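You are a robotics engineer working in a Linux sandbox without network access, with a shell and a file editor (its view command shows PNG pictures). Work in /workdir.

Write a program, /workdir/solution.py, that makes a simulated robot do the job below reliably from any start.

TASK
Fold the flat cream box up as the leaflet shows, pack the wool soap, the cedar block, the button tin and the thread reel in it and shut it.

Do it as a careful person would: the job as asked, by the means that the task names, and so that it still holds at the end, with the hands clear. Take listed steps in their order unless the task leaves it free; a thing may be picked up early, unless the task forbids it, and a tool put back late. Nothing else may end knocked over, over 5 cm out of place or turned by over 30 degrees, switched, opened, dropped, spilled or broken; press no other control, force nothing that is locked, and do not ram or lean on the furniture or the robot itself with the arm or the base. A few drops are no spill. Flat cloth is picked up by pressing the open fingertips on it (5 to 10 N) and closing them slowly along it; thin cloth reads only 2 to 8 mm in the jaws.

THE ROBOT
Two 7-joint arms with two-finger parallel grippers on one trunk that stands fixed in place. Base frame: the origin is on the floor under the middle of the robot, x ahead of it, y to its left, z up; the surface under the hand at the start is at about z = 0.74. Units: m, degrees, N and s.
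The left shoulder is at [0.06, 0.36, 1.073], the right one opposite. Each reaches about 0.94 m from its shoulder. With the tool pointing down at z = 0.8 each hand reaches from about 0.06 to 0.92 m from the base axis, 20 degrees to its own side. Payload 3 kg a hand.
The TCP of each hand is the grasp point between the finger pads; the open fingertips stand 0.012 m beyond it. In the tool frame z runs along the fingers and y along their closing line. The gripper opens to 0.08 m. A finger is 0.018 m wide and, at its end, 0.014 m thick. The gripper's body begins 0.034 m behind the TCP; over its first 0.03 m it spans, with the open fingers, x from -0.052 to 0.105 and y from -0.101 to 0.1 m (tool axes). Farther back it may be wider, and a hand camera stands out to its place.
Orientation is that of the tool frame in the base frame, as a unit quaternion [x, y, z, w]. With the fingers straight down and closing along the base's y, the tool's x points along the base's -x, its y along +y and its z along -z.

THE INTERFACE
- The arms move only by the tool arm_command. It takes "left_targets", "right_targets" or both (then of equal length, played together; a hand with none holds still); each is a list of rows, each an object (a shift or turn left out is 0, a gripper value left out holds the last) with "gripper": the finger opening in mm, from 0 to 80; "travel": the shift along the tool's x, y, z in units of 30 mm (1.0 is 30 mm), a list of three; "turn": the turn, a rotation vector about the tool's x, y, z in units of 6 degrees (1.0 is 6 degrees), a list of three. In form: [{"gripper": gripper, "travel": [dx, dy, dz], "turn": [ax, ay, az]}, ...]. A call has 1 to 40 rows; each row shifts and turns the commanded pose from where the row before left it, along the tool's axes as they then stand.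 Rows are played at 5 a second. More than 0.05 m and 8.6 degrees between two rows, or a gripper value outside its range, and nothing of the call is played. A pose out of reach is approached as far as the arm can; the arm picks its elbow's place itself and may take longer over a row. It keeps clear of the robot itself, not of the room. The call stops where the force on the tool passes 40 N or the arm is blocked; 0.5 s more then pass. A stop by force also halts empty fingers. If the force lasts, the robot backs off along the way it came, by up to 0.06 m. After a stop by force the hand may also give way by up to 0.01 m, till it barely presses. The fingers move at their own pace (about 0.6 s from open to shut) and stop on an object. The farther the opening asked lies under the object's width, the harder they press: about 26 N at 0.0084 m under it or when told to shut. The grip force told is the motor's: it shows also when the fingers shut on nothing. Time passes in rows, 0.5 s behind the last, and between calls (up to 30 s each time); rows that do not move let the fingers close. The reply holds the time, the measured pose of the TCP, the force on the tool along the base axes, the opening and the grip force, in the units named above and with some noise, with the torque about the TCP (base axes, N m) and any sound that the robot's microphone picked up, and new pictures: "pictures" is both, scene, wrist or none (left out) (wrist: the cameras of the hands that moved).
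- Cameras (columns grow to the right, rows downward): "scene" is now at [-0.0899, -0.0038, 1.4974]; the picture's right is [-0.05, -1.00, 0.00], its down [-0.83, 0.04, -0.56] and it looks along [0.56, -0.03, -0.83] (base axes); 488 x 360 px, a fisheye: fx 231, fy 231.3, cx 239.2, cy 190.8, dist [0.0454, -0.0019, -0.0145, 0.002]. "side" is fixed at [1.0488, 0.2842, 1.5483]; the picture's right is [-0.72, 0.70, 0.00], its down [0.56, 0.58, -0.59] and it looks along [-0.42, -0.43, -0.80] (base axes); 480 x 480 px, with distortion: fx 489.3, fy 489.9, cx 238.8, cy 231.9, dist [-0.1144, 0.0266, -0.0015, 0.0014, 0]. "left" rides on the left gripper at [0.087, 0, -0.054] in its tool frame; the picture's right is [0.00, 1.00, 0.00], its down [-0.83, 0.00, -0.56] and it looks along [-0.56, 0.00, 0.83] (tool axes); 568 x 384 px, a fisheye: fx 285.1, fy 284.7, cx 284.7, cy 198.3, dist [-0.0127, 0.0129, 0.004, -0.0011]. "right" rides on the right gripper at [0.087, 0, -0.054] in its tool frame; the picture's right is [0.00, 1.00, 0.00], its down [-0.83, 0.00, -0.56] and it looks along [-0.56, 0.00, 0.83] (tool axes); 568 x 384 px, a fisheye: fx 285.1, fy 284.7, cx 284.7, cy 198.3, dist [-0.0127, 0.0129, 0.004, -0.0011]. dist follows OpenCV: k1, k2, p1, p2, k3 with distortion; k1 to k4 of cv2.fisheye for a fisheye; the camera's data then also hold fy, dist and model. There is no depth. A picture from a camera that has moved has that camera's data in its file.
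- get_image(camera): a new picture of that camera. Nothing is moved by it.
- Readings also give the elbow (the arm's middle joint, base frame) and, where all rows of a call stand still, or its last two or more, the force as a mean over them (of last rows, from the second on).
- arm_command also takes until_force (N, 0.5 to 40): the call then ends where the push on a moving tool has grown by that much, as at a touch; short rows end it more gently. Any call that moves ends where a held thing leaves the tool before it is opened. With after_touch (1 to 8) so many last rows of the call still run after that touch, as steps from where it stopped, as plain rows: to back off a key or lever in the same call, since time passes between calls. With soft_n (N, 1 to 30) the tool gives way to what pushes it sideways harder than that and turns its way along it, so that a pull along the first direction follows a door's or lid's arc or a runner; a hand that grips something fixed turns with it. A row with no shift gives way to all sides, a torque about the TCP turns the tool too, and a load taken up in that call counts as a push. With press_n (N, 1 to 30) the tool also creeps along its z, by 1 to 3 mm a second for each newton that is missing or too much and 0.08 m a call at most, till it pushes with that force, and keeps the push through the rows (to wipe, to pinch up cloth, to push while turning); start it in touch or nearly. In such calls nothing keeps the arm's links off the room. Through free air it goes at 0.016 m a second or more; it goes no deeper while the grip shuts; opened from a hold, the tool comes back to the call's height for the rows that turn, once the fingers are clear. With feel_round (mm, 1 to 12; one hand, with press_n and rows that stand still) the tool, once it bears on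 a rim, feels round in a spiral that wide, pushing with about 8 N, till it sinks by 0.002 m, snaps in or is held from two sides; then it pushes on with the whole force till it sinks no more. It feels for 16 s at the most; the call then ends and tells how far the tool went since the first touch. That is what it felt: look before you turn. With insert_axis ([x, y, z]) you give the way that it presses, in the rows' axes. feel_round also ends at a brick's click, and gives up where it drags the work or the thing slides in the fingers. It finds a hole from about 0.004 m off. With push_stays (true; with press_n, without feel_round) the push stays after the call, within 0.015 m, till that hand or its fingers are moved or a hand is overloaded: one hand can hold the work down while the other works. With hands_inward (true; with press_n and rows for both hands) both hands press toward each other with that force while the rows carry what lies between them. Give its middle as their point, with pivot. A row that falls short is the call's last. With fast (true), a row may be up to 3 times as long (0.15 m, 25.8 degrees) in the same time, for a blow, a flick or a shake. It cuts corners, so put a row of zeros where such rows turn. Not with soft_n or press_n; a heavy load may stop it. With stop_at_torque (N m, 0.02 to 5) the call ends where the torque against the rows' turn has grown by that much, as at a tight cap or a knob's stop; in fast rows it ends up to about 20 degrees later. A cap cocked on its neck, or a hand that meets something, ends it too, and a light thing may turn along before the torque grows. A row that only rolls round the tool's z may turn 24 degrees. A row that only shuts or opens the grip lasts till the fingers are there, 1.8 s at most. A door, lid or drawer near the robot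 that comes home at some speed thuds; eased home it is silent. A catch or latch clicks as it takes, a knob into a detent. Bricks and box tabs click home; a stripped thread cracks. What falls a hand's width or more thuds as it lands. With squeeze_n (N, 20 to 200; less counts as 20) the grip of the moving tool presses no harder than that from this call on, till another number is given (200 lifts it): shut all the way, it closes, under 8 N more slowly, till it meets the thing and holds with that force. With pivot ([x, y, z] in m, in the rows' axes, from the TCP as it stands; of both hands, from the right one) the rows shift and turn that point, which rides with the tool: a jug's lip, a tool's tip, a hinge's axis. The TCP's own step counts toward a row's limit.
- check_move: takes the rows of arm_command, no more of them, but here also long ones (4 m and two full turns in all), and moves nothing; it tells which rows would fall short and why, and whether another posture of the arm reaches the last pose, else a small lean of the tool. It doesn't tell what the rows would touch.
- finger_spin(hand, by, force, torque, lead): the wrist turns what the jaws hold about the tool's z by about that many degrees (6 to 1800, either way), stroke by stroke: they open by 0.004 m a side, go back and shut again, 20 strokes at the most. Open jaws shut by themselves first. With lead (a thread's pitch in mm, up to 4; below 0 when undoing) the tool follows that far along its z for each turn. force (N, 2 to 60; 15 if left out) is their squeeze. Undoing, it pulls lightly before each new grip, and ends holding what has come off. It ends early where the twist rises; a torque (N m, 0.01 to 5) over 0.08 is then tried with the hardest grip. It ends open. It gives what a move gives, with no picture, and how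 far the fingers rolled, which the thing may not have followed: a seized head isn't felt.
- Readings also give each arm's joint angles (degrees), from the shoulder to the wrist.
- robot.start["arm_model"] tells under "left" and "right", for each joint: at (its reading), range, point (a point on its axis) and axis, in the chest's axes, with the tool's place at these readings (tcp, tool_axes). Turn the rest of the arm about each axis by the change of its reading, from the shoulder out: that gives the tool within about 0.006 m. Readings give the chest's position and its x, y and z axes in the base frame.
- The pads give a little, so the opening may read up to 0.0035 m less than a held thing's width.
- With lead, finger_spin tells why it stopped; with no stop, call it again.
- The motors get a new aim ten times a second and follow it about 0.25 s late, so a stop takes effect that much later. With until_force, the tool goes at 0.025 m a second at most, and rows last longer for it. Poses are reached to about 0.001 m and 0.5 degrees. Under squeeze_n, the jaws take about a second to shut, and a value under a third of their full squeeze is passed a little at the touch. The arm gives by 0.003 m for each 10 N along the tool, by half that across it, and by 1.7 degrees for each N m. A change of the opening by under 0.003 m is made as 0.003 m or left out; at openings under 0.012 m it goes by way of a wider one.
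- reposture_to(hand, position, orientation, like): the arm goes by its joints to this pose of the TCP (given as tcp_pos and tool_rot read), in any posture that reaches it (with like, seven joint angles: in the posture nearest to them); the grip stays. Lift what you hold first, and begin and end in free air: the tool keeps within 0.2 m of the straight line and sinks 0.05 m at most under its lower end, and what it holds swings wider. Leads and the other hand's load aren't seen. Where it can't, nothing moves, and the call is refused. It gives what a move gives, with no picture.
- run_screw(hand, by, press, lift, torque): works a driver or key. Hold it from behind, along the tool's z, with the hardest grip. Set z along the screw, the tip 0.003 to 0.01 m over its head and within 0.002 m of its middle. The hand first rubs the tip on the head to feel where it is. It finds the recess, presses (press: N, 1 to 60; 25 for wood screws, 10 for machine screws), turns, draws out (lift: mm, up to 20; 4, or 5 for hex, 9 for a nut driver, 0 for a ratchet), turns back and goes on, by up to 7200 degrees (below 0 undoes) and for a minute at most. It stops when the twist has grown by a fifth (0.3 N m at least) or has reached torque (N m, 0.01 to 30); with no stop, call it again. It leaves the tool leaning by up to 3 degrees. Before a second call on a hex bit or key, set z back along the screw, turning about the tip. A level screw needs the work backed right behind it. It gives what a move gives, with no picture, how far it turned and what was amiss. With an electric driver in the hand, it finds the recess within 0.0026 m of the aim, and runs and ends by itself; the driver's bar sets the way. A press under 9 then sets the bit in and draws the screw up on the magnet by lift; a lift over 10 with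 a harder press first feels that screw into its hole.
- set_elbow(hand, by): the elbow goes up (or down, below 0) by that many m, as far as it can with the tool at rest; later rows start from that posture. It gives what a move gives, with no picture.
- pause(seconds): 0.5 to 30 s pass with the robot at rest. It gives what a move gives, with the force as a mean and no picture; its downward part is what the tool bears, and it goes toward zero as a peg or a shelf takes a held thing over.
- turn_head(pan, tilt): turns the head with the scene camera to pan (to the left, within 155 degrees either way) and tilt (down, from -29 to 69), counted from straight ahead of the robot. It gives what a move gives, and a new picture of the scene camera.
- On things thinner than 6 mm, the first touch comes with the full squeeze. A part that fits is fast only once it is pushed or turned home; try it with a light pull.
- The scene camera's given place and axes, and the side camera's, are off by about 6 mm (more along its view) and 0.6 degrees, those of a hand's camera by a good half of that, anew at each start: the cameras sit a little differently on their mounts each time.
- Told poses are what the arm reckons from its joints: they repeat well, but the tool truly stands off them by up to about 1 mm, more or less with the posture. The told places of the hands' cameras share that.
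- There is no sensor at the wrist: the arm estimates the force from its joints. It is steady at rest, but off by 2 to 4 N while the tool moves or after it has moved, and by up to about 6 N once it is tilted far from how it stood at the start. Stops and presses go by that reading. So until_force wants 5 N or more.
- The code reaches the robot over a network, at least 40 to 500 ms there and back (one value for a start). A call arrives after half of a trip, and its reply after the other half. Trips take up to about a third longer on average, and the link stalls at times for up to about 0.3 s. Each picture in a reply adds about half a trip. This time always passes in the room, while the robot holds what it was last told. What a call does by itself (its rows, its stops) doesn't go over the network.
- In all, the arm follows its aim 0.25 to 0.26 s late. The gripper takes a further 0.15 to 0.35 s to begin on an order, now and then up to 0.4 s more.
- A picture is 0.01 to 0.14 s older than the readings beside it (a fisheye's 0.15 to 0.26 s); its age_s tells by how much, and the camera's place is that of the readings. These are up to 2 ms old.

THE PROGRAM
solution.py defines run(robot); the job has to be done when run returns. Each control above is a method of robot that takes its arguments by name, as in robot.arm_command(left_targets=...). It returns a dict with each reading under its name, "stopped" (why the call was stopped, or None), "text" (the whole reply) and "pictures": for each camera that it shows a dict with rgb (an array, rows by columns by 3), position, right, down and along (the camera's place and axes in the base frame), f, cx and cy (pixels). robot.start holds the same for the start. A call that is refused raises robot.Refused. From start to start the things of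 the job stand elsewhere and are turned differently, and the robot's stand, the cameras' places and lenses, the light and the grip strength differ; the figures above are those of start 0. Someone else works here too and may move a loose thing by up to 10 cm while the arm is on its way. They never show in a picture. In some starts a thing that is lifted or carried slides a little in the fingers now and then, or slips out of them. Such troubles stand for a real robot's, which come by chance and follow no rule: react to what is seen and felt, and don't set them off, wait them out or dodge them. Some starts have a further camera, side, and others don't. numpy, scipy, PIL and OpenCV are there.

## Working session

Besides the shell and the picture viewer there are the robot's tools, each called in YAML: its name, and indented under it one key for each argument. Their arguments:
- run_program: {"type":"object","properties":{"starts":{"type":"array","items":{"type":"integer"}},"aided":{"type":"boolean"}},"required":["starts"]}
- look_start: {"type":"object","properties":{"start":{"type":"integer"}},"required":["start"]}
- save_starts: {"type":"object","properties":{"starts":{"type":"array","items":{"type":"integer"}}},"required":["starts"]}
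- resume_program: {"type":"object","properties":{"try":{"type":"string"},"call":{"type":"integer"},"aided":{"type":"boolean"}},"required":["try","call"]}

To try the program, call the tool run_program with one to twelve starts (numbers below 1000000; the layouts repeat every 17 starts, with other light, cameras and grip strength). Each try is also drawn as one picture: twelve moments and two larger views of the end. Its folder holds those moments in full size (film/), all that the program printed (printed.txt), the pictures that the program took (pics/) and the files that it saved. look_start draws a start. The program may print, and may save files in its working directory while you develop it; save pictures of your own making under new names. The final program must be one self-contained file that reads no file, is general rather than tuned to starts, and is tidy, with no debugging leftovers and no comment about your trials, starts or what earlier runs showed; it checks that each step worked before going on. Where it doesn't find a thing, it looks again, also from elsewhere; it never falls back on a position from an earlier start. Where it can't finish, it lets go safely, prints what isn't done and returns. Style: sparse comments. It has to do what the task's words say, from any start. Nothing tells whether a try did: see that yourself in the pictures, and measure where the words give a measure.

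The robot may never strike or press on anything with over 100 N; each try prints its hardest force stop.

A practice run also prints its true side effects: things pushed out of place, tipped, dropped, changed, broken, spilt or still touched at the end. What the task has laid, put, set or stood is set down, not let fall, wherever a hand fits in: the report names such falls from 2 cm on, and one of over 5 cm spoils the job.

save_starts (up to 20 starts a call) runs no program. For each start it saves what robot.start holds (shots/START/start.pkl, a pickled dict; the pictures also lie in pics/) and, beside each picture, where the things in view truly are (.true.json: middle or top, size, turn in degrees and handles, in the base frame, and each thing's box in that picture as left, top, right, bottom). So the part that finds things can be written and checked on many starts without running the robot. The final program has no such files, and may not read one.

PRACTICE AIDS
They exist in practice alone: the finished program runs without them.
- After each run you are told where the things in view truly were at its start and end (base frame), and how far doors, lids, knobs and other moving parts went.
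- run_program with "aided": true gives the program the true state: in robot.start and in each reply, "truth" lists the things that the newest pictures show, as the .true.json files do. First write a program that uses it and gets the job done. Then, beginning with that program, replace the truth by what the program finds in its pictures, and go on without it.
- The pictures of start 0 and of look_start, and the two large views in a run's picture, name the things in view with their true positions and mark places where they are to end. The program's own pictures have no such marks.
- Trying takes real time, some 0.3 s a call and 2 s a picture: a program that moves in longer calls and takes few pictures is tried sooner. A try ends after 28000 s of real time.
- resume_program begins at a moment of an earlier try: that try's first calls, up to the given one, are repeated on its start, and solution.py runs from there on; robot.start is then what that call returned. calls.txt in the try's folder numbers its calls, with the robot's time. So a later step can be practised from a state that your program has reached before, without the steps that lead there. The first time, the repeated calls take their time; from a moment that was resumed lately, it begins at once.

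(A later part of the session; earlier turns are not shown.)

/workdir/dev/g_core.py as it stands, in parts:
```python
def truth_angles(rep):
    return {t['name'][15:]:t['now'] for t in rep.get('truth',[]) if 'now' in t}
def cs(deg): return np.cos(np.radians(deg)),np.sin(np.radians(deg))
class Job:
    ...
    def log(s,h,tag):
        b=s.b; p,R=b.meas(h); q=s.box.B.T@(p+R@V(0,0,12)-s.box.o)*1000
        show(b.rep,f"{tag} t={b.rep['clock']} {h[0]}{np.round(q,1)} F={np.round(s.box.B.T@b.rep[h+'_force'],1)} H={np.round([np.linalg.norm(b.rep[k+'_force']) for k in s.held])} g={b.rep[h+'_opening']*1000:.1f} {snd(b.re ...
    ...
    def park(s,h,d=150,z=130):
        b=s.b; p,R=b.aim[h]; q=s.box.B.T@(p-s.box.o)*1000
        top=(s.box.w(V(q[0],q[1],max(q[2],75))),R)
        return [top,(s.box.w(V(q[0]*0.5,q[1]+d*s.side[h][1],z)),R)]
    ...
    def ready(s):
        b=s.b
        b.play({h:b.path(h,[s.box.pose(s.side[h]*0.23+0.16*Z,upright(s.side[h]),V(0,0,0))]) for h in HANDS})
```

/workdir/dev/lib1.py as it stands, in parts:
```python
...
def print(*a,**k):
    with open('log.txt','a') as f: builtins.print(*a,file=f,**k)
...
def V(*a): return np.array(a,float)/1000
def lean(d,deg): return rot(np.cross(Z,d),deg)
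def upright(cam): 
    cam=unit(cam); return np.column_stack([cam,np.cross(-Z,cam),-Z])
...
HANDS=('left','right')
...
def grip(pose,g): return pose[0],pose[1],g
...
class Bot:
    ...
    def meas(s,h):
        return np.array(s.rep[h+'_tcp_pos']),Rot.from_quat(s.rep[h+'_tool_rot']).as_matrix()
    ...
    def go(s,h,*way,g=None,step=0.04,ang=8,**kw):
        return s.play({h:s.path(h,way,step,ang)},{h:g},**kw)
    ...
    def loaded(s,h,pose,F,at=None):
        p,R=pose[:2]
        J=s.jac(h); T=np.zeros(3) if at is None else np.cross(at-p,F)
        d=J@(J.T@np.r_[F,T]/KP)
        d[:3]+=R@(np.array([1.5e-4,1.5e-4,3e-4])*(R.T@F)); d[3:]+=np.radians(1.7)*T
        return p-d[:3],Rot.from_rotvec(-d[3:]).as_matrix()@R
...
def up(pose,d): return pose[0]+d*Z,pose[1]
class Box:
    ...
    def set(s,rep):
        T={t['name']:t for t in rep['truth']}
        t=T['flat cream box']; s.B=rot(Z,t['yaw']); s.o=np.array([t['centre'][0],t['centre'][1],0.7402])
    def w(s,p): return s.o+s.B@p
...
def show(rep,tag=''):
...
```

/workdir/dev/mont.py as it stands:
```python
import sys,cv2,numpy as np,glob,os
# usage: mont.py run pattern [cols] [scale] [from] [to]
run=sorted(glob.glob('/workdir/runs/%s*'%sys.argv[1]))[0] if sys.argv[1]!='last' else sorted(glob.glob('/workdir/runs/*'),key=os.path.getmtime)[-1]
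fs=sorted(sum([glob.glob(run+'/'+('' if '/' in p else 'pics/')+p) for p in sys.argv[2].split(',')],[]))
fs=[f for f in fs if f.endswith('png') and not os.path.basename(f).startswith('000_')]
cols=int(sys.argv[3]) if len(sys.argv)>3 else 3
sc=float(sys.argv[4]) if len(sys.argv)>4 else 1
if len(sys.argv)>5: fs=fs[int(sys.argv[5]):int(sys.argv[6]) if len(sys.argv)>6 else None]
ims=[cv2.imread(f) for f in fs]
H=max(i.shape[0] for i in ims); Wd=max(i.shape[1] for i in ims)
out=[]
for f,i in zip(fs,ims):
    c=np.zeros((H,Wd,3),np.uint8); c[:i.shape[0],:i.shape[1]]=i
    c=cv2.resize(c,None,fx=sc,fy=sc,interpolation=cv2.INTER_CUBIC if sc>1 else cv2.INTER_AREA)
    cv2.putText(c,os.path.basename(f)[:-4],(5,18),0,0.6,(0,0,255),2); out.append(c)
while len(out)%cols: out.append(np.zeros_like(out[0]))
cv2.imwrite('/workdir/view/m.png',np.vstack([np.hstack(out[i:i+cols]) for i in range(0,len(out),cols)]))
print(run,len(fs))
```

```bash
cd /workdir/dev; cat > g_one.py <<'EOF'
def wall_point(th,r):
    c,n=cs(th); return np.array([-r*c-1.5*n,1.5+r*n-1.5*c])
def onehand(s,h,cam,hinge,out,L,name,top,dwell=10,N=22):
    b,box=s.b,s.box
    R0=upright(cam); sg=-np.sign(R0[:,1]@out); U=72-L
    def pose(g,phi,N=N,z=3,gc=None):
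        k=12*(phi>0); pin=hinge-out*(U+k)/1000+Z*z/1000
        P=box.pose(pin,lean(-out,phi)@R0,V(0,sg*(g/2+k),12))
        return (b.loaded(h,P,N*Z,box.w(pin)) if N else P)+(g if gc is None else gc,)
    def solve(th,r,m=0):
        D=wall_point(th,r)-(U+12,3); d=np.hypot(*D)
        return np.sqrt(d*d-m*m)-12,np.degrees(np.arctan2(D[1],-D[0])-np.arcsin(m/d))
    def run(steps,**kw):
        way=[]
        for g,phi,sq,n in steps: way+=[pose(g,phi,gc=g-sq)]*n
        b.go(h,*way,step=0.006,**kw)
    P=pose(80,-2.5,0)
    b.go(h,up(P,0.08),up(P,0.012),g=80)
    b.go(h,pose(80,-2.5),step=0.005); s.log(h,'down')
    run([(76,-2.5,0,2),(72,-2.5,0,2),(71,-2.5,3,2),(70,-2.5,5,3)]); s.log(h,'squeezed %.1f'%b.rep[h+'_finger_force'])
    run([(solve(th,L)[0]-2,solve(th,L)[1],sq,1) for th,sq in ((4,5),(8,5),(12,5),(16,7),(20,7),(24,7),(28,7),(32,7),(36,7))]); s.log(h,'lifted %.1f'%b.rep[h+'_finger_force'])
    run([(72,12,0,2),(80,10,0,2),(80,-2.5,0,1)],pictures='wrist'); s.log(h,'rest')
    b.go(h,pose(80,-2.5,0,6)); box.set(b.rep); t0=truth_angles(b.rep)[name]
    b.go(h,pose(80,-2.5),step=0.005)
    m=max(wall_point(t0,L)[1]-0.5,0); g0=solve(t0,L,m)[0]
    run([(76,-2.5,0,2),(g0,-2.5,0,2),(g0-1,-2.5,3,3)]); s.log(h,'again %.1f'%b.rep[h+'_finger_force'])
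    for ths in (np.linspace(t0+5,45,6),np.linspace(50,80,6)):
        run([solve(th,L,np.interp(th,[55,80],[m,14]))+(np.interp(th,[45,75],[5,0]),1) for th in ths]); s.log(h,'up %.1f'%b.rep[h+'_finger_force'])
    run([solve(th,L,mm)+(0,2) for th,mm in ((88,16),(96,17),(104,18))]+[solve(th,21)+(0,2) for th in np.linspace(115,top,4)])
    b.rep=b.r.pause(seconds=dwell); s.log(h,'over %.1f'%b.rep[h+'_finger_force'])
    g,phi=solve(top,21)
    run([(x,min(phi+3,20),0,1) for x in np.arange(g+6,62,6)])
    b.go(h,pose(62,15,0,8),pose(62,0,0,60),pictures='wrist'); s.log(h,'done')
    box.set(b.rep)
def sides1(s,top=150):
    h=HANDS[int(s.box.o[1]<0)]
    for sx in (1,-1):
        onehand(s,h,s.side[h],V(81.3*sx,0,0),sx*X,38.2,('right' if sx>0 else 'left')+' side',top)
    s.b.go(h,*s.park(h))
EOF
cat > m2.py <<'EOF'
def run(robot):
    j=Job(robot)
    try:
        j.ready(); sides1(j)
    except Abort: pass
    show(robot.get_image(camera='scene'))
EOF
cat lib1.py g_core.py g_front.py g_one.py m2.py > ../solution.py
```

```text
(no output)
```

run_program:
  starts: [0]
  aided: true

```text
start 0: the program ran to its end; ended at 16 s after 6 calls; force stops 1, the hardest at 40 N; side effects: care box is still touched; picture: runs/041_start0/film.png
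truly, at the start (base frame, m): flat cream box middle [0.593, -0.021, 0.741], turned -175.0 degrees; wool soap middle [0.826, 0.025, 0.749], turned -48.0 degrees; flat cream box inside top [0.593, -0.022, 0.743], turned -175.0 degrees; cedar block middle [0.783, -0.215, 0.749], turned -140.0 degrees; button tin middle [0.395, -0.03, 0.749], turned 49.0 degrees; thread reel middle [0.446, -0.148, 0.75], turned 32.0 degrees; flat cream box right lid wing middle [0.518, -0.198, 0.741], turned to 0.0 degrees (shut 90.0, open 0.0); flat cream box lid flap middle [0.615, -0.264, 0.741], turned to 0.0 degrees (shut 90.0, open 0.0); box leaflet middle [0.661, -0.431, 0.873], turned -180.0 degrees; flat cream box lid middle [0.608, -0.187, 0.741], turned to -0.0 degrees (shut 90.0, open 0.0); flat cream box right back ear middle [0.501, -0.115, 0.741], turned to 0.0 degrees (shut 90.0, open 0.0); flat cream box back wall middle [0.601, -0.107, 0.741], turned to -0.0 degrees (shut 90.0, open 0.0); flat cream box inner wall middle [0.581, 0.11, 0.741], turned to 0.0 degrees (shut 90.0, open 0.0); flat cream box left lid wing middle [0.7, -0.182, 0.741], turned to 0.0 degrees (shut 90.0, open 0.0); flat cream box right side middle [0.492, -0.03, 0.741], turned to 0.0 degrees (shut 90.0, open 0.0); flat cream box wall top middle [0.583, 0.088, 0.741], turned to -0.0 degrees (shut 90.0, open 0.0)
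truly, at the end (base frame, m): flat cream box middle [0.601, -0.021, 0.741], turned -175.0 degrees; wool soap middle [0.826, 0.025, 0.749], turned -48.0 degrees; flat cream box inside top [0.601, -0.022, 0.743], turned -175.0 degrees; cedar block middle [0.783, -0.215, 0.749], turned -140.0 degrees; button tin middle [0.395, -0.03, 0.749], turned 49.0 degrees; thread reel middle [0.446, -0.148, 0.75], turned 32.0 degrees; flat cream box right side middle [0.5, -0.029, 0.742], turned to 0.7 degrees (shut 90.0, open 0.0); flat cream box right back ear middle [0.508, -0.114, 0.742], turned to 0.1 degrees (shut 90.0, open 0.0); flat cream box right front ear middle [0.494, 0.058, 0.742], turned to 0.0 degrees (shut 90.0, open 0.0); flat cream box front wall middle [0.594, 0.065, 0.742], turned to 0.0 degrees (shut 90.0, open 0.0); flat cream box back wall middle [0.608, -0.107, 0.741], turned to -0.0 degrees (shut 90.0, open 0.0); flat cream box wall top middle [0.592, 0.088, 0.742], turned to -0.0 degrees (shut 90.0, open 0.0); flat cream box inner wall middle [0.591, 0.111, 0.742], turned to -0.0 degrees (shut 90.0, open 0.0); flat cream box right lid wing middle [0.524, -0.197, 0.741], turned to 0.0 degrees (shut 90.0, open 0.0); flat cream box lid middle [0.615, -0.187, 0.741], turned to 0.0 degrees (shut 90.0, open 0.0); flat cream box left side middle [0.702, -0.012, 0.742], turned to 0.0 degrees (shut 90.0, open 0.0)
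truly, parts that move: flat cream box right lid wing turns from 90 (shut) to 0 (open) degrees: 0 at the start, 0 to 0 on the way, 0 at the end; flat cream box lid flap turns from 90 (shut) to 0 (open) degrees: 0 at the start, 0 to 0 on the way, 0 at the end; flat cream box lid turns from 90 (shut) to 0 (open) degrees: -0 at the start, -0 to -0 on the way, 0 at the end; flat cream box right back ear turns from 90 (shut) to 0 (open) degrees: 0 at the start, 0 to 0.1 on the way, 0.1 at the end; flat cream box back wall turns from 90 (shut) to 0 (open) degrees: -0 at the start, -0 to -0 on the way, -0 at the end; flat cream box inner wall turns from 90 (shut) to 0 (open) degrees: 0 at the start, 0 to 0 on the way, -0 at the end; flat cream box left lid wing turns from 90 (shut) to 0 (open) degrees: 0 at the start, 0 to 0 on the way, 0 at the end; flat cream box right side turns from 90 (shut) to 0 (open) degrees: 0 at the start, 0 to 0.7 on the way, 0.7 at the end
```

```bash
cd /workdir; cat $(ls -dt runs/*|head -1)/log.txt | cut -c1-200
```

```text
down t=7.2 r[87.9  0.2  1.7] F=[ 3.9  4.2 23.8] H=[] g=78.8  | box=[0.593, -0.021, 0.741] -175.0 t0
squeezed 14.9 t=14.4 r[84.8  0.   1.6] F=[ 7.   3.1 20.7] H=[] g=70.7  | box=[0.593, -0.02, 0.741] -175.0 t0
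STOP stopped in row 2 (right hand): the force on the tool passed its limit at 40 N (the readings are from after the stop); the commanded pose is now the measured one []
 | box=[0.601, -0.02, 0.741] -175.0 t0, Rside=0.7
```

```bash
cd /workdir; cat runs/041_start0/calls.txt | cut -c1-1500; tail -30 runs/041_start0/printed.txt | cut -c1-600
```

```text
1 3.0 s arm_command
2 5.6 s arm_command
3 7.2 s arm_command
4 14.4 s arm_command
5 15.3 s arm_command
6 15.5 s get_image
```

```bash
cd /workdir/dev; cat > m2.py <<'EOF'
def run(robot):
    j=Job(robot); b=j.b; h='right'
    print(robot.start['text'])
    # carry on from the squeezed state: tilt about the inner finger
    B=j.box.B
    for k in range(14):
        R=b.meas(h)[1]
        rep=robot.arm_command(right_targets=[{'turn':(R.T@(B@Y)*-1.0/6).tolist()}],pivot=(R.T@(B@V(-40,0,-12))).tolist(),pictures='wrist' if k%4==0 else 'none')
        b.rep=rep; j.log(h,'%d %s %s'%(k,rep[h+'_torque'],rep[h+'_finger_force']))
        if rep['stopped']: print(rep['text']); break
EOF
cat lib1.py g_core.py g_front.py g_one.py m2.py > ../solution.py
```

```text
(no output)
```

resume_program:
  try: "041_start0"
  call: 4
  aided: true

```text
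start 0: the program ran to its end; ended at 27 s after 14 calls; force stops 0; side effects: care box is still touched; picture: runs/042_start0/film.png
truly, at the start (base frame, m): flat cream box middle [0.593, -0.021, 0.741], turned -175.0 degrees; wool soap middle [0.826, 0.025, 0.749], turned -48.0 degrees; flat cream box inside top [0.593, -0.022, 0.743], turned -175.0 degrees; cedar block middle [0.783, -0.215, 0.749], turned -140.0 degrees; button tin middle [0.395, -0.03, 0.749], turned 49.0 degrees; thread reel middle [0.446, -0.148, 0.75], turned 32.0 degrees; flat cream box right lid wing middle [0.518, -0.198, 0.741], turned to 0.0 degrees (shut 90.0, open 0.0); flat cream box lid flap middle [0.615, -0.264, 0.741], turned to 0.0 degrees (shut 90.0, open 0.0); box leaflet middle [0.661, -0.431, 0.873], turned -180.0 degrees; flat cream box lid middle [0.608, -0.187, 0.741], turned to -0.0 degrees (shut 90.0, open 0.0); flat cream box right back ear middle [0.501, -0.115, 0.741], turned to 0.0 degrees (shut 90.0, open 0.0); flat cream box back wall middle [0.601, -0.107, 0.741], turned to -0.0 degrees (shut 90.0, open 0.0); flat cream box inner wall middle [0.581, 0.11, 0.741], turned to 0.0 degrees (shut 90.0, open 0.0); flat cream box left lid wing middle [0.7, -0.182, 0.741], turned to 0.0 degrees (shut 90.0, open 0.0); flat cream box right side middle [0.492, -0.03, 0.741], turned to 0.0 degrees (shut 90.0, open 0.0); flat cream box wall top middle [0.583, 0.088, 0.741], turned to -0.0 degrees (shut 90.0, open 0.0)
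truly, at the end (base frame, m): flat cream box middle [0.598, -0.019, 0.741], turned -175.0 degrees; wool soap middle [0.826, 0.025, 0.749], turned -48.0 degrees; flat cream box inside top [0.599, -0.021, 0.743], turned -175.0 degrees; cedar block middle [0.783, -0.215, 0.749], turned -140.0 degrees; button tin middle [0.395, -0.03, 0.749], turned 49.0 degrees; thread reel middle [0.446, -0.148, 0.75], turned 32.0 degrees; flat cream box right side middle [0.498, -0.028, 0.742], turned to 0.9 degrees (shut 90.0, open 0.0); flat cream box right back ear middle [0.506, -0.113, 0.742], turned to 0.1 degrees (shut 90.0, open 0.0); flat cream box right front ear middle [0.49, 0.059, 0.742], turned to 0.0 degrees (shut 90.0, open 0.0); flat cream box front wall middle [0.591, 0.067, 0.742], turned to 0.1 degrees (shut 90.0, open 0.0); flat cream box back wall middle [0.606, -0.105, 0.742], turned to 0.0 degrees (shut 90.0, open 0.0); flat cream box wall top middle [0.589, 0.089, 0.742], turned to -0.0 degrees (shut 90.0, open 0.0); flat cream box inner wall middle [0.587, 0.112, 0.742], turned to -0.0 degrees (shut 90.0, open 0.0); flat cream box right lid wing middle [0.523, -0.197, 0.742], turned to 0.0 degrees (shut 90.0, open 0.0); flat cream box left side middle [0.699, -0.01, 0.742], turned to 0.0 degrees (shut 90.0, open 0.0); flat cream box lid middle [0.613, -0.186, 0.742], turned to -0.0 degrees (shut 90.0, open 0.0)
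truly, parts that move: flat cream box right lid wing turns from 90 (shut) to 0 (open) degrees: 0 at the start, 0 to 0 on the way, 0 at the end; flat cream box lid flap turns from 90 (shut) to 0 (open) degrees: 0 at the start, 0 to 0 on the way, 0 at the end; flat cream box lid turns from 90 (shut) to 0 (open) degrees: -0 at the start, -0 to -0 on the way, -0 at the end; flat cream box right back ear turns from 90 (shut) to 0 (open) degrees: 0 at the start, 0 to 0.1 on the way, 0.1 at the end; flat cream box back wall turns from 90 (shut) to 0 (open) degrees: -0 at the start, -0 to -0 on the way, 0 at the end; flat cream box inner wall turns from 90 (shut) to 0 (open) degrees: 0 at the start, 0 to 0 on the way, -0 at the end; flat cream box left lid wing turns from 90 (shut) to 0 (open) degrees: 0 at the start, 0 to 0 on the way, 0 at the end; flat cream box right side turns from 90 (shut) to 0 (open) degrees: 0 at the start, 0 to 2.1 on the way, 0.9 at the end
```

```bash
cd /workdir; cat $(ls -dt runs/*|head -1)/log.txt | cut -c1-200
```

```text
clock: 14.4
left_tcp_pos: [0.5727, 0.2082, 0.9005]
left_tool_rot: [0.675, 0.738, -0.001, -0.001]
left_force: [-1.4, -1.5, -0.5]
left_mean force: [-1.55, -1.39, -0.52]
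left_torque: [0.18, -0.26, -0.03]
left_opening: 0.0801
left_finger_force: 0.1
left_joint angles: [3.2, 13.0, 13.1, 130.1, -4.7, 37.5, -65.2]
left_elbow: [0.2081, 0.333, 1.363]
right_tcp_pos: [0.5082, -0.0283, 0.7539]
right_tool_rot: [0.737, -0.676, 0.011, -0.01]
right_force: [-6.7, -3.7, 20.7]
right_mean force: [-6.81, -3.7, 20.94]
right_torque: [0.0, -0.36, 0.02]
right_opening: 0.0707
right_finger_force: 15.4
right_joint angles: [27.7, 35.2, 7.5, 123.4, -14.8, 20.9, -47.4]
right_elbow: [0.275, -0.2353, 1.2841]
right joints allow a turn about the tool's z of: [220.0, -190.0]
chest position: [-0.0006, -0.0, 1.0728]
chest axes: [[1.0, 0.0, 0.0005], [0.0, 1.0, 0.0001], [-0.0005, -0.0001, 1.0]]
head pan, tilt: [-2.9, 56.1]
0 [0.0, -0.62, -0.1] 2.7 t=15.2 r[83.4  0.2  1.8] F=[ 6.2  2.3 20.7] H=[] g=65.5  | box=[0.597, -0.02, 0.741] -175.0 t0
1 [-0.04, -0.62, -0.03] 1.5 t=16.1 r[83.3  0.1  2.4] F=[ 5.3  1.5 18.6] H=[] g=65.5  | box=[0.597, -0.02, 0.741] -175.0 t0, Rside=2.1
2 [0.01, -0.77, -0.22] 0.1 t=17.6 r[83.6 -0.   2.9] F=[ 6.   0.9 19.2] H=[] g=74.2  | box=[0.601, -0.019, 0.741] -175.0 t0, Rside=1.0
3 [-0.05, -0.65, -0.08] 0.1 t=18.4 r[81.3  0.1  3.5] F=[ 0.8  0.7 17.1] H=[] g=65.1  | box=[0.598, -0.019, 0.741] -175.0 t0, Rside=0.9
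4 [0.02, -0.7, -0.07] 0.0 t=19.3 r[81.3  0.2  4.1] F=[ 2.2  1.1 16.9] H=[] g=64.8  | box=[0.598, -0.019, 0.741] -175.0 t0, Rside=0.9
5 [-0.06, -0.78, -0.09] 0.1 t=20.2 r[81.3  0.1  5. ] F=[ 1.5  1.  17.6] H=[] g=64.8  | box=[0.598, -0.019, 0.741] -175.0 t0, Rside=0.9
6 [-0.14, -0.68, -0.04] 0.0 t=21.1 r[81.   0.2  5.6] F=[ 0.4  0.8 17.6] H=[] g=64.8  | box=[0.598, -0.019, 0.741] -175.0 t0, Rside=0.9
7 [-0.08, -0.64, -0.09] 0.1 t=21.9 r[80.8  0.2  6.2] F=[ 1.1  0.9 17.9] H=[] g=64.8  | box=[0.598, -0.019, 0.741] -175.0 t0, Rside=0.9
8 [-0.1, -0.64, -0.12] 0.1 t=22.7 r[80.8  0.2  6.9] F=[ 1.   1.  17.5] H=[] g=64.8  | box=[0.598, -0.019, 0.741] -175.0 t0, Rside=0.9
9 [-0.08, -0.65, -0.08] 0.1 t=23.6 r[80.7  0.2  7.5] F=[ 1.   1.8 18.2] H=[] g=64.4  | box=[0.598, -0.019, 0.741] -175.0 t0, Rside=0.9
10 [-0.09, -0.72, -0.06] 0.0 t=24.4 r[80.9  0.2  8.1] F=[-1.2  1.3 18.2] H=[] g=64.8  | box=[0.598, -0.019, 0.741] -175.0 t0, Rside=0.9
11 [-0.15, -0.73, -0.02] 0.0 t=25.2 r[80.6  0.1  8.9] F=[-1.1  0.1 18.2] H=[] g=64.8  | box=[0.598, -0.019, 0.741] -175.0 t0, Rside=0.9
12 [-0.16, -0.65, -0.05] 0.0 t=26.1 r[80.4  0.   9.5] F=[-1.1 -0.1 16.7] H=[] g=64.8  | box=[0.598, -0.019, 0.741] -175.0 t0, Rside=0.9
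13 [-0.06, -0.7, -0.07] 0.1 t=26.9 r[80.3  0.2 10.8] F=[-2.7  0.1 16.1] H=[] g=64.8  | box=[0.598, -0.019, 0.741] -175.0 t0, Rside=0.9
```

```bash
cd /workdir/dev; cat > m2.py <<'EOF'
def run(robot):
    j=Job(robot); b=j.b; h='right'
    B=j.box.B
    def L(tag): j.log(h,'%s %s %s'%(tag,b.rep[h+'_torque'],b.rep[h+'_finger_force']))
    for k in range(3): b.rep=robot.pause(seconds=2); L('pause')
    b.rep=robot.arm_command(right_targets=[{}]); L('still')
    b.rep=robot.arm_command(right_targets=[{'gripper':65}]); L('still65')
    for k in range(14):
        R=b.meas(h)[1]
        rep=robot.arm_command(right_targets=[{'turn':(R.T@(B@Y)*-0.4/6).tolist()}],pivot=(R.T@(B@V(-40,0,-12))).tolist(),pictures='wrist' if k%4==0 else 'none')
        b.rep=rep; L(k)
        if rep['stopped']: print(rep['text']); break
        if k%3==2: b.rep=robot.pause(seconds=1); L('pause')
EOF
cat lib1.py g_core.py g_front.py g_one.py m2.py > ../solution.py
```

```text
(no output)
```

resume_program:
  try: "041_start0"
  call: 4
  aided: true

```text
start 0: the program ran to its end; ended at 42 s after 23 calls; force stops 0; side effects: care box is still touched; picture: runs/043_start0/film.png
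truly, at the start (base frame, m): flat cream box middle [0.593, -0.021, 0.741], turned -175.0 degrees; wool soap middle [0.826, 0.025, 0.749], turned -48.0 degrees; flat cream box inside top [0.593, -0.022, 0.743], turned -175.0 degrees; cedar block middle [0.783, -0.215, 0.749], turned -140.0 degrees; button tin middle [0.395, -0.03, 0.749], turned 49.0 degrees; thread reel middle [0.446, -0.148, 0.75], turned 32.0 degrees; flat cream box right lid wing middle [0.518, -0.198, 0.741], turned to 0.0 degrees (shut 90.0, open 0.0); flat cream box lid flap middle [0.615, -0.264, 0.741], turned to 0.0 degrees (shut 90.0, open 0.0); box leaflet middle [0.661, -0.431, 0.873], turned -180.0 degrees; flat cream box lid middle [0.608, -0.187, 0.741], turned to -0.0 degrees (shut 90.0, open 0.0); flat cream box right back ear middle [0.501, -0.115, 0.741], turned to 0.0 degrees (shut 90.0, open 0.0); flat cream box back wall middle [0.601, -0.107, 0.741], turned to -0.0 degrees (shut 90.0, open 0.0); flat cream box inner wall middle [0.581, 0.11, 0.741], turned to 0.0 degrees (shut 90.0, open 0.0); flat cream box left lid wing middle [0.7, -0.182, 0.741], turned to 0.0 degrees (shut 90.0, open 0.0); flat cream box right side middle [0.492, -0.03, 0.741], turned to 0.0 degrees (shut 90.0, open 0.0); flat cream box wall top middle [0.583, 0.088, 0.741], turned to -0.0 degrees (shut 90.0, open 0.0)
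truly, at the end (base frame, m): flat cream box middle [0.598, -0.019, 0.741], turned -175.0 degrees; wool soap middle [0.826, 0.025, 0.749], turned -48.0 degrees; flat cream box inside top [0.598, -0.021, 0.743], turned -175.0 degrees; cedar block middle [0.783, -0.215, 0.749], turned -140.0 degrees; button tin middle [0.395, -0.03, 0.749], turned 49.0 degrees; thread reel middle [0.446, -0.148, 0.75], turned 32.0 degrees; flat cream box right side middle [0.497, -0.028, 0.742], turned to 1.3 degrees (shut 90.0, open 0.0); flat cream box right back ear middle [0.505, -0.113, 0.742], turned to 0.1 degrees (shut 90.0, open 0.0); flat cream box right front ear middle [0.49, 0.059, 0.742], turned to 0.0 degrees (shut 90.0, open 0.0); flat cream box front wall middle [0.59, 0.067, 0.742], turned to 0.0 degrees (shut 90.0, open 0.0); flat cream box back wall middle [0.606, -0.105, 0.742], turned to 0.0 degrees (shut 90.0, open 0.0); flat cream box wall top middle [0.588, 0.09, 0.742], turned to -0.0 degrees (shut 90.0, open 0.0); flat cream box inner wall middle [0.586, 0.112, 0.742], turned to -0.0 degrees (shut 90.0, open 0.0); flat cream box right lid wing middle [0.522, -0.197, 0.742], turned to 0.0 degrees (shut 90.0, open 0.0); flat cream box left side middle [0.699, -0.01, 0.742], turned to 0.0 degrees (shut 90.0, open 0.0); flat cream box lid middle [0.613, -0.186, 0.742], turned to -0.0 degrees (shut 90.0, open 0.0)
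truly, parts that move: flat cream box right lid wing turns from 90 (shut) to 0 (open) degrees: 0 at the start, 0 to 0 on the way, 0 at the end; flat cream box lid flap turns from 90 (shut) to 0 (open) degrees: 0 at the start, 0 to 0 on the way, 0 at the end; flat cream box lid turns from 90 (shut) to 0 (open) degrees: -0 at the start, -0 to -0 on the way, -0 at the end; flat cream box right back ear turns from 90 (shut) to 0 (open) degrees: 0 at the start, 0 to 0.1 on the way, 0.1 at the end; flat cream box back wall turns from 90 (shut) to 0 (open) degrees: -0 at the start, -0 to -0 on the way, 0 at the end; flat cream box inner wall turns from 90 (shut) to 0 (open) degrees: 0 at the start, 0 to 0 on the way, -0 at the end; flat cream box left lid wing turns from 90 (shut) to 0 (open) degrees: 0 at the start, 0 to 0 on the way, 0 at the end; flat cream box right side turns from 90 (shut) to 0 (open) degrees: 0 at the start, 0 to 1.6 on the way, 1.3 at the end
```

```bash
cd /workdir; cat $(ls -dt runs/*|head -1)/log.txt | cut -c1-200; python dev/mont.py last '*right.png' 2 1.5
```

```text
pause [-0.02, -0.36, 0.02] 15.5 t=17.0 r[84.7  0.8  1.7] F=[ 6.9  2.9 20.9] H=[] g=70.7  | box=[0.593, -0.02, 0.741] -175.0 t0
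pause [0.0, -0.36, 0.05] 14.9 t=19.6 r[84.6  0.8  1.7] F=[ 7.5  3.5 21.1] H=[] g=70.7  | box=[0.593, -0.02, 0.741] -175.0 t0
pause [-0.01, -0.36, 0.05] 15.2 t=22.3 r[84.5  0.7  1.7] F=[ 7.3  3.2 20.9] H=[] g=70.7  | box=[0.593, -0.02, 0.741] -174.0 t0
still [-0.04, -0.36, 0.02] 15.8 t=23.1 r[84.5  0.7  1.7] F=[ 7.3  3.2 21. ] H=[] g=70.7  | box=[0.593, -0.02, 0.741] -174.0 t0
still65 [-0.03, -0.35, 0.04] 15.3 t=23.9 r[84.4  0.7  1.7] F=[ 7.1  3.1 20.9] H=[] g=70.7  | box=[0.593, -0.02, 0.741] -174.0 t0
0 [-0.01, -0.36, 0.05] 14.9 t=24.8 r[84.4  0.7  1.7] F=[ 7.   3.1 20.7] H=[] g=70.7  | box=[0.593, -0.02, 0.741] -174.0 t0
1 [0.03, -0.58, -0.1] 0.0 t=25.6 r[83.   0.1  1.8] F=[ 5.   2.3 20.1] H=[] g=64.8  | box=[0.598, -0.019, 0.741] -175.0 t0
2 [-0.01, -0.68, -0.11] 0.1 t=26.4 r[83.  -0.   2.2] F=[ 3.8  1.7 20.9] H=[] g=64.8  | box=[0.598, -0.019, 0.741] -175.0 t0, Rside=1.1
pause [-0.01, -0.66, -0.14] 0.0 t=28.1 r[83.  -0.   2.2] F=[ 3.5  1.6 20.3] H=[] g=64.8  | box=[0.598, -0.019, 0.741] -175.0 t0, Rside=1.0
3 [0.0, -0.66, -0.13] 0.0 t=28.9 r[83.  -0.   2.2] F=[ 3.2  1.4 19.8] H=[] g=64.8  | box=[0.598, -0.019, 0.741] -175.0 t0, Rside=1.0
4 [0.02, -0.61, -0.04] 0.0 t=29.7 r[82.7  0.1  2.5] F=[ 2.8  1.4 18.4] H=[] g=64.8  | box=[0.598, -0.019, 0.741] -175.0 t0, Rside=1.6
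5 [0.08, -0.64, -0.03] 0.1 t=30.6 r[82.7  0.1  2.9] F=[ 2.4  1.1 19.2] H=[] g=64.8  | box=[0.598, -0.019, 0.741] -175.0 t0, Rside=1.6
pause [0.07, -0.65, -0.03] 0.2 t=32.3 r[82.7  0.1  2.8] F=[ 3.1  1.5 20.6] H=[] g=64.8  | box=[0.598, -0.019, 0.741] -175.0 t0, Rside=1.4
6 [0.04, -0.59, -0.02] 0.0 t=33.1 r[82.8  0.   3.1] F=[ 2.   0.8 19.8] H=[] g=64.8  | box=[0.598, -0.019, 0.741] -175.0 t0, Rside=1.4
7 [0.05, -0.63, -0.04] 0.0 t=33.9 r[82.8  0.   3.1] F=[ 2.7  0.8 21.2] H=[] g=64.8  | box=[0.598, -0.019, 0.741] -175.0 t0, Rside=1.4
8 [0.03, -0.65, -0.05] 0.1 t=34.7 r[82.6  0.   3.4] F=[ 2.3  0.8 19. ] H=[] g=64.4  | box=[0.598, -0.019, 0.741] -175.0 t0, Rside=1.3
pause [0.05, -0.63, -0.06] 0.0 t=36.4 r[82.6  0.   3.4] F=[ 2.1  0.8 19.1] H=[] g=64.4  | box=[0.598, -0.019, 0.741] -175.0 t0, Rside=1.3
9 [0.06, -0.73, -0.05] 0.2 t=37.2 r[82.3  0.1  3.7] F=[ 3.3  0.8 19.1] H=[] g=64.0  | box=[0.598, -0.019, 0.741] -175.0 t0, Rside=1.3
10 [0.03, -0.72, -0.08] 0.1 t=38.0 r[82.4 -0.   4. ] F=[ 3.5  0.9 19.6] H=[] g=64.0  | box=[0.598, -0.019, 0.741] -175.0 t0, Rside=1.3
11 [0.03, -0.72, -0.08] 0.1 t=38.9 r[82.4 -0.   4. ] F=[ 3.4  0.9 19.1] H=[] g=64.0  | box=[0.598, -0.019, 0.741] -175.0 t0, Rside=1.3
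pause [0.02, -0.71, -0.06] 0.0 t=40.5 r[82.3 -0.   4. ] F=[ 3.2  0.9 19.1] H=[] g=64.0  | box=[0.598, -0.019, 0.741] -175.0 t0, Rside=1.3
12 [-0.02, -0.7, -0.09] 0.1 t=41.3 r[82.1 -0.1  4.4] F=[ 3.4  0.8 19.4] H=[] g=64.0  | box=[0.598, -0.019, 0.741] -175.0 t0, Rside=1.3
13 [-0.1, -0.78, -0.09] 0.1 t=42.2 r[82.  -0.1  4.8] F=[ 2.9 -0.7 19.3] H=[] g=64.0  | box=[0.598, -0.019, 0.741] -175.0 t0, Rside=1.3
/workdir/runs/043_start0 4
```

View /workdir/view/m.png

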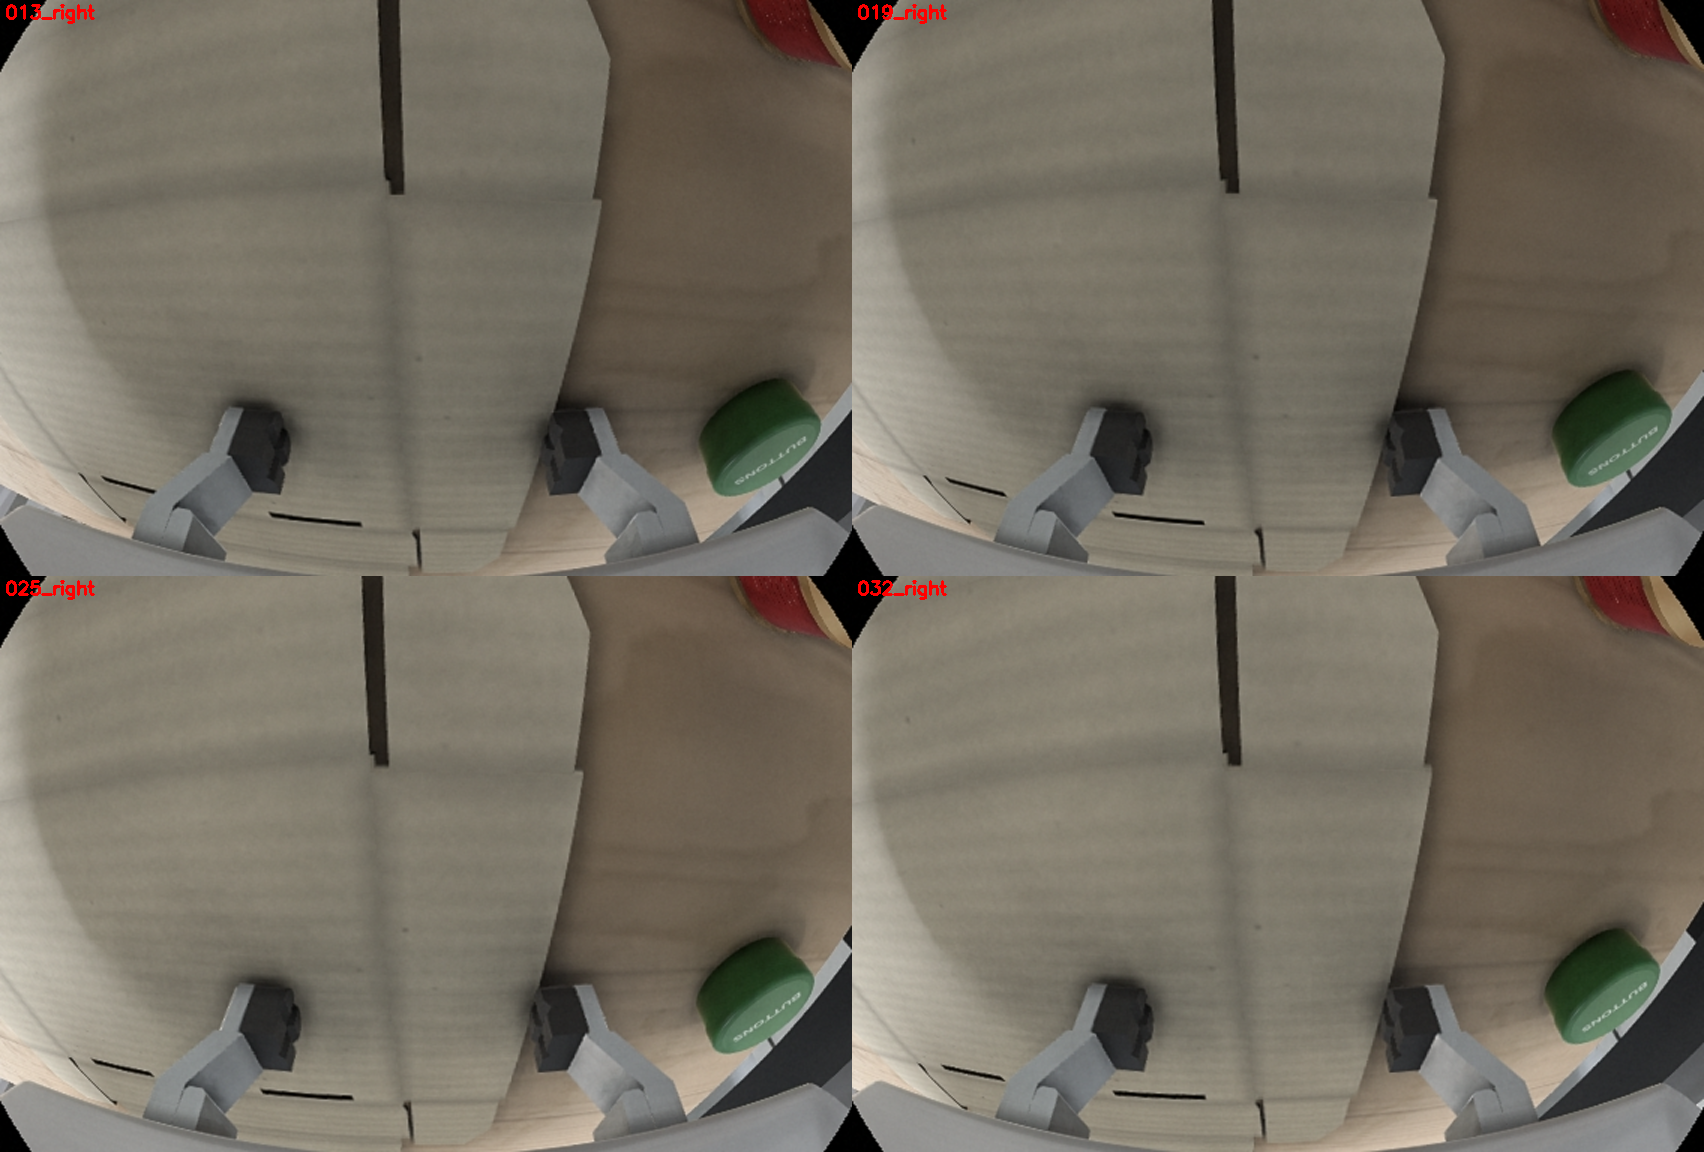

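```bash
cd /workdir/dev; cat > g_one.py <<'EOF'
def wall_point(th,r):
    c,n=cs(th); return np.array([-r*c-1.5*n,1.5+r*n-1.5*c])
def onehand(s,h,cam,hinge,out,L,name,top,dwell=10,N=28):
    b,box=s.b,s.box
    R0=upright(cam); sg=-np.sign(R0[:,1]@out); U=72-L
    def pose(g,phi,N=N,z=3,gc=None):
        k=12*(phi>0); pin=hinge-out*(U+k)/1000+Z*z/1000
        P=box.pose(pin,lean(-out,phi)@R0,V(0,sg*(g/2+k),12))
        return (b.loaded(h,P,N*Z,box.w(pin)) if N else P)+(g if gc is None else gc,)
    def solve(th,r,m=0):
        D=wall_point(th,r)-(U+12,3); d=np.hypot(*D)
        return np.sqrt(d*d-m*m)-12,np.degrees(np.arctan2(D[1],-D[0])-np.arcsin(m/d))
    def L_(t): s.log(h,'%s ff=%.1f'%(t,b.rep[h+'_finger_force']))
    P=pose(80,-2.5,0)
    b.go(h,up(P,0.08),up(P,0.012),g=80)
    b.go(h,pose(80,-2.5),step=0.005); L_('down')
    gc=71; b.go(h,pose(72,-2.5,gc=gc)); L_('closed')
    while b.rep[h+'_finger_force']<6 and gc>60:
        gc-=3; b.go(h,pose(max(gc+3,70),-2.5,gc=gc)); L_('squeezed')
    g0=b.rep[h+'_opening']*1000
    for ths in ((2,4),(7,10),(14,18),(22,26),(30,34)):
        b.go(h,*[pose(solve(th,L)[0]+g0-72,solve(th,L)[1],gc=gc) for th in ths]); L_('lift %d'%ths[-1])
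        if b.rep[h+'_finger_force']<5: gc-=3; b.go(h,grip(b.aim[h],gc)); L_('more')
    b.go(h,pose(80,10),pose(80,-2.5),pictures='wrist'); L_('rest')
    b.go(h,pose(80,-2.5,0,6)); box.set(b.rep); t0=truth_angles(b.rep)[name]
    b.go(h,pose(80,-2.5),step=0.005)
    m=max(wall_point(t0,L)[1]-0.5,0); g0=solve(t0,L,m)[0]
    b.go(h,pose(g0,-2.5,gc=g0-3)); L_('again')
    for th in np.arange(t0+6,82,8):
        g,phi=solve(th,L,np.interp(th,[55,80],[m,14]))
        b.go(h,pose(g,phi,gc=g-np.interp(th,[45,75],[3,1]))); L_('up %d'%th)
    for g,phi in [solve(th,L,mm) for th,mm in ((88,16),(96,17),(104,18))]+[solve(th,21) for th in np.linspace(115,top,4)]:
        b.go(h,pose(g,phi,gc=g-2)); L_('on %.1f %.1f'%(g,phi))
    b.rep=b.r.pause(seconds=dwell); L_('over')
    b.go(h,*[pose(x,min(phi+3,20)) for x in np.arange(g+6,62,6)])
    b.go(h,pose(62,15,0,8),pose(62,0,0,60),pictures='wrist'); L_('done')
    box.set(b.rep)
def sides1(s,top=150):
    h=HANDS[int(s.box.o[1]<0)]
    for sx in (1,-1):
        onehand(s,h,s.side[h],V(81.3*sx,0,0),sx*X,38.2,('right' if sx>0 else 'left')+' side',top)
    s.b.go(h,*s.park(h))
EOF
cat > m2.py <<'EOF'
def run(robot):
    j=Job(robot)
    try:
        j.ready(); sides1(j)
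    except Abort: pass
    show(robot.get_image(camera='scene'))
EOF
cat lib1.py g_core.py g_front.py g_one.py m2.py > ../solution.py
```

```text
(no output)
```

run_program:
  starts: [0]
  aided: true

```text
start 0: the program ran to its end; ended at 8 s after 5 calls; force stops 1, the hardest at 40 N; side effects: care box is still touched; picture: runs/044_start0/film.png
truly, at the start (base frame, m): flat cream box middle [0.593, -0.021, 0.741], turned -175.0 degrees; wool soap middle [0.826, 0.025, 0.749], turned -48.0 degrees; flat cream box inside top [0.593, -0.022, 0.743], turned -175.0 degrees; cedar block middle [0.783, -0.215, 0.749], turned -140.0 degrees; button tin middle [0.395, -0.03, 0.749], turned 49.0 degrees; thread reel middle [0.446, -0.148, 0.75], turned 32.0 degrees; flat cream box right lid wing middle [0.518, -0.198, 0.741], turned to 0.0 degrees (shut 90.0, open 0.0); flat cream box lid flap middle [0.615, -0.264, 0.741], turned to 0.0 degrees (shut 90.0, open 0.0); box leaflet middle [0.661, -0.431, 0.873], turned -180.0 degrees; flat cream box lid middle [0.608, -0.187, 0.741], turned to -0.0 degrees (shut 90.0, open 0.0); flat cream box right back ear middle [0.501, -0.115, 0.741], turned to 0.0 degrees (shut 90.0, open 0.0); flat cream box back wall middle [0.601, -0.107, 0.741], turned to -0.0 degrees (shut 90.0, open 0.0); flat cream box inner wall middle [0.581, 0.11, 0.741], turned to 0.0 degrees (shut 90.0, open 0.0); flat cream box left lid wing middle [0.7, -0.182, 0.741], turned to 0.0 degrees (shut 90.0, open 0.0); flat cream box right side middle [0.492, -0.03, 0.741], turned to 0.0 degrees (shut 90.0, open 0.0); flat cream box wall top middle [0.583, 0.088, 0.741], turned to -0.0 degrees (shut 90.0, open 0.0)
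truly, at the end (base frame, m): flat cream box middle [0.592, -0.021, 0.741], turned -175.0 degrees; wool soap middle [0.826, 0.025, 0.749], turned -48.0 degrees; flat cream box inside top [0.592, -0.022, 0.743], turned -175.0 degrees; cedar block middle [0.783, -0.215, 0.749], turned -140.0 degrees; button tin middle [0.395, -0.03, 0.749], turned 49.0 degrees; thread reel middle [0.446, -0.148, 0.75], turned 32.0 degrees; flat cream box right side middle [0.492, -0.03, 0.742], turned to 0.0 degrees (shut 90.0, open 0.0); flat cream box right back ear middle [0.5, -0.115, 0.742], turned to 0.0 degrees (shut 90.0, open 0.0); flat cream box right front ear middle [0.484, 0.057, 0.742], turned to 0.0 degrees (shut 90.0, open 0.0); flat cream box front wall middle [0.585, 0.065, 0.742], turned to 0.0 degrees (shut 90.0, open 0.0); flat cream box back wall middle [0.6, -0.107, 0.741], turned to -0.0 degrees (shut 90.0, open 0.0); flat cream box wall top middle [0.582, 0.088, 0.742], turned to 0.0 degrees (shut 90.0, open 0.0); flat cream box inner wall middle [0.58, 0.11, 0.742], turned to -0.0 degrees (shut 90.0, open 0.0); flat cream box right lid wing middle [0.517, -0.198, 0.741], turned to 0.0 degrees (shut 90.0, open 0.0); flat cream box left side middle [0.693, -0.011, 0.742], turned to 0.0 degrees (shut 90.0, open 0.0); flat cream box lid middle [0.607, -0.187, 0.741], turned to 0.0 degrees (shut 90.0, open 0.0)
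truly, parts that move: flat cream box right lid wing turns from 90 (shut) to 0 (open) degrees: 0 at the start, 0 to 0 on the way, 0 at the end; flat cream box lid flap turns from 90 (shut) to 0 (open) degrees: 0 at the start, 0 to 0 on the way, 0 at the end; flat cream box lid turns from 90 (shut) to 0 (open) degrees: -0 at the start, -0 to -0 on the way, 0 at the end; flat cream box right back ear turns from 90 (shut) to 0 (open) degrees: 0 at the start, 0 to 0 on the way, 0 at the end; flat cream box back wall turns from 90 (shut) to 0 (open) degrees: -0 at the start, -0 to -0 on the way, -0 at the end; flat cream box inner wall turns from 90 (shut) to 0 (open) degrees: 0 at the start, 0 to 0 on the way, -0 at the end; flat cream box left lid wing turns from 90 (shut) to 0 (open) degrees: 0 at the start, 0 to 0 on the way, 0 at the end; flat cream box right side turns from 90 (shut) to 0 (open) degrees: 0 at the start, 0 to 0 on the way, 0 at the end
```

```bash
cd /workdir; cat $(ls -dt runs/*|head -1)/log.txt | cut -c1-200
```

```text
down ff=0.1 t=7.0 r[88.   0.5  1.5] F=[ 4.   4.9 27.3] H=[] g=78.8  | box=[0.593, -0.021, 0.741] -175.0 t0
STOP stopped in row 1 (right hand): the force on the tool passed its limit at 40 N (the readings are from after the stop); the commanded pose is now the measured one []
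 | box=[0.592, -0.021, 0.741] -175.0 t0
```

```bash
cd /workdir/dev; python - <<'EOF'
s=open('g_one.py').read()
a=s.index("    P=pose(80,-2.5,0)"); e=s.index("    for th in np.arange(t0+6")
s=s[:a]+'''    P=pose(80,-2.3,0)
    b.go(h,up(P,0.08),up(P,0.012),g=80)
    b.go(h,pose(80,-2.3,4),step=0.005); L_('down')
    gc=G0; b.go(h,pose(G0,-2.5,4)); L_('closed')
    b.go(h,pose(G0,-2.3),step=0.004); L_('pressed')
    while b.rep[h+'_finger_force']<6 and gc>60:
        gc-=3; b.go(h,grip(b.aim[h],gc)); L_('squeezed')
    for ths in ((2,4),(7,10),(14,18),(22,26),(30,34)):
        b.go(h,*[pose(*solve(th,L),gc=gc) for th in ths]); L_('lift %d'%ths[-1])
        if b.rep[h+'_finger_force']<5: gc-=3; b.go(h,grip(b.aim[h],gc)); L_('more')
    b.go(h,pose(G0,10,6,gc=gc),pose(80,8,4),pose(80,-2.3,0,6),pictures='wrist'); L_('rest')
    box.set(b.rep); t0=truth_angles(b.rep)[name]
    m=max(wall_point(t0,L)[1]-0.5,0); g0=solve(t0,L,m)[0]
    b.go(h,pose(80,-2.3,4),pose(g0,-2.5,4),step=0.005); L_('closed')
    b.go(h,pose(g0,-2.3),pose(g0,-2.3,gc=g0-3),step=0.004); L_('again')
'''+s[e:]
s=s.replace("N=28):","N=20,G0=69):").replace("U=72-L","U=G0-L")
open('g_one.py','w').write(s)
EOF
cat lib1.py g_core.py g_front.py g_one.py m2.py > ../solution.py
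```

```text
(no output)
```

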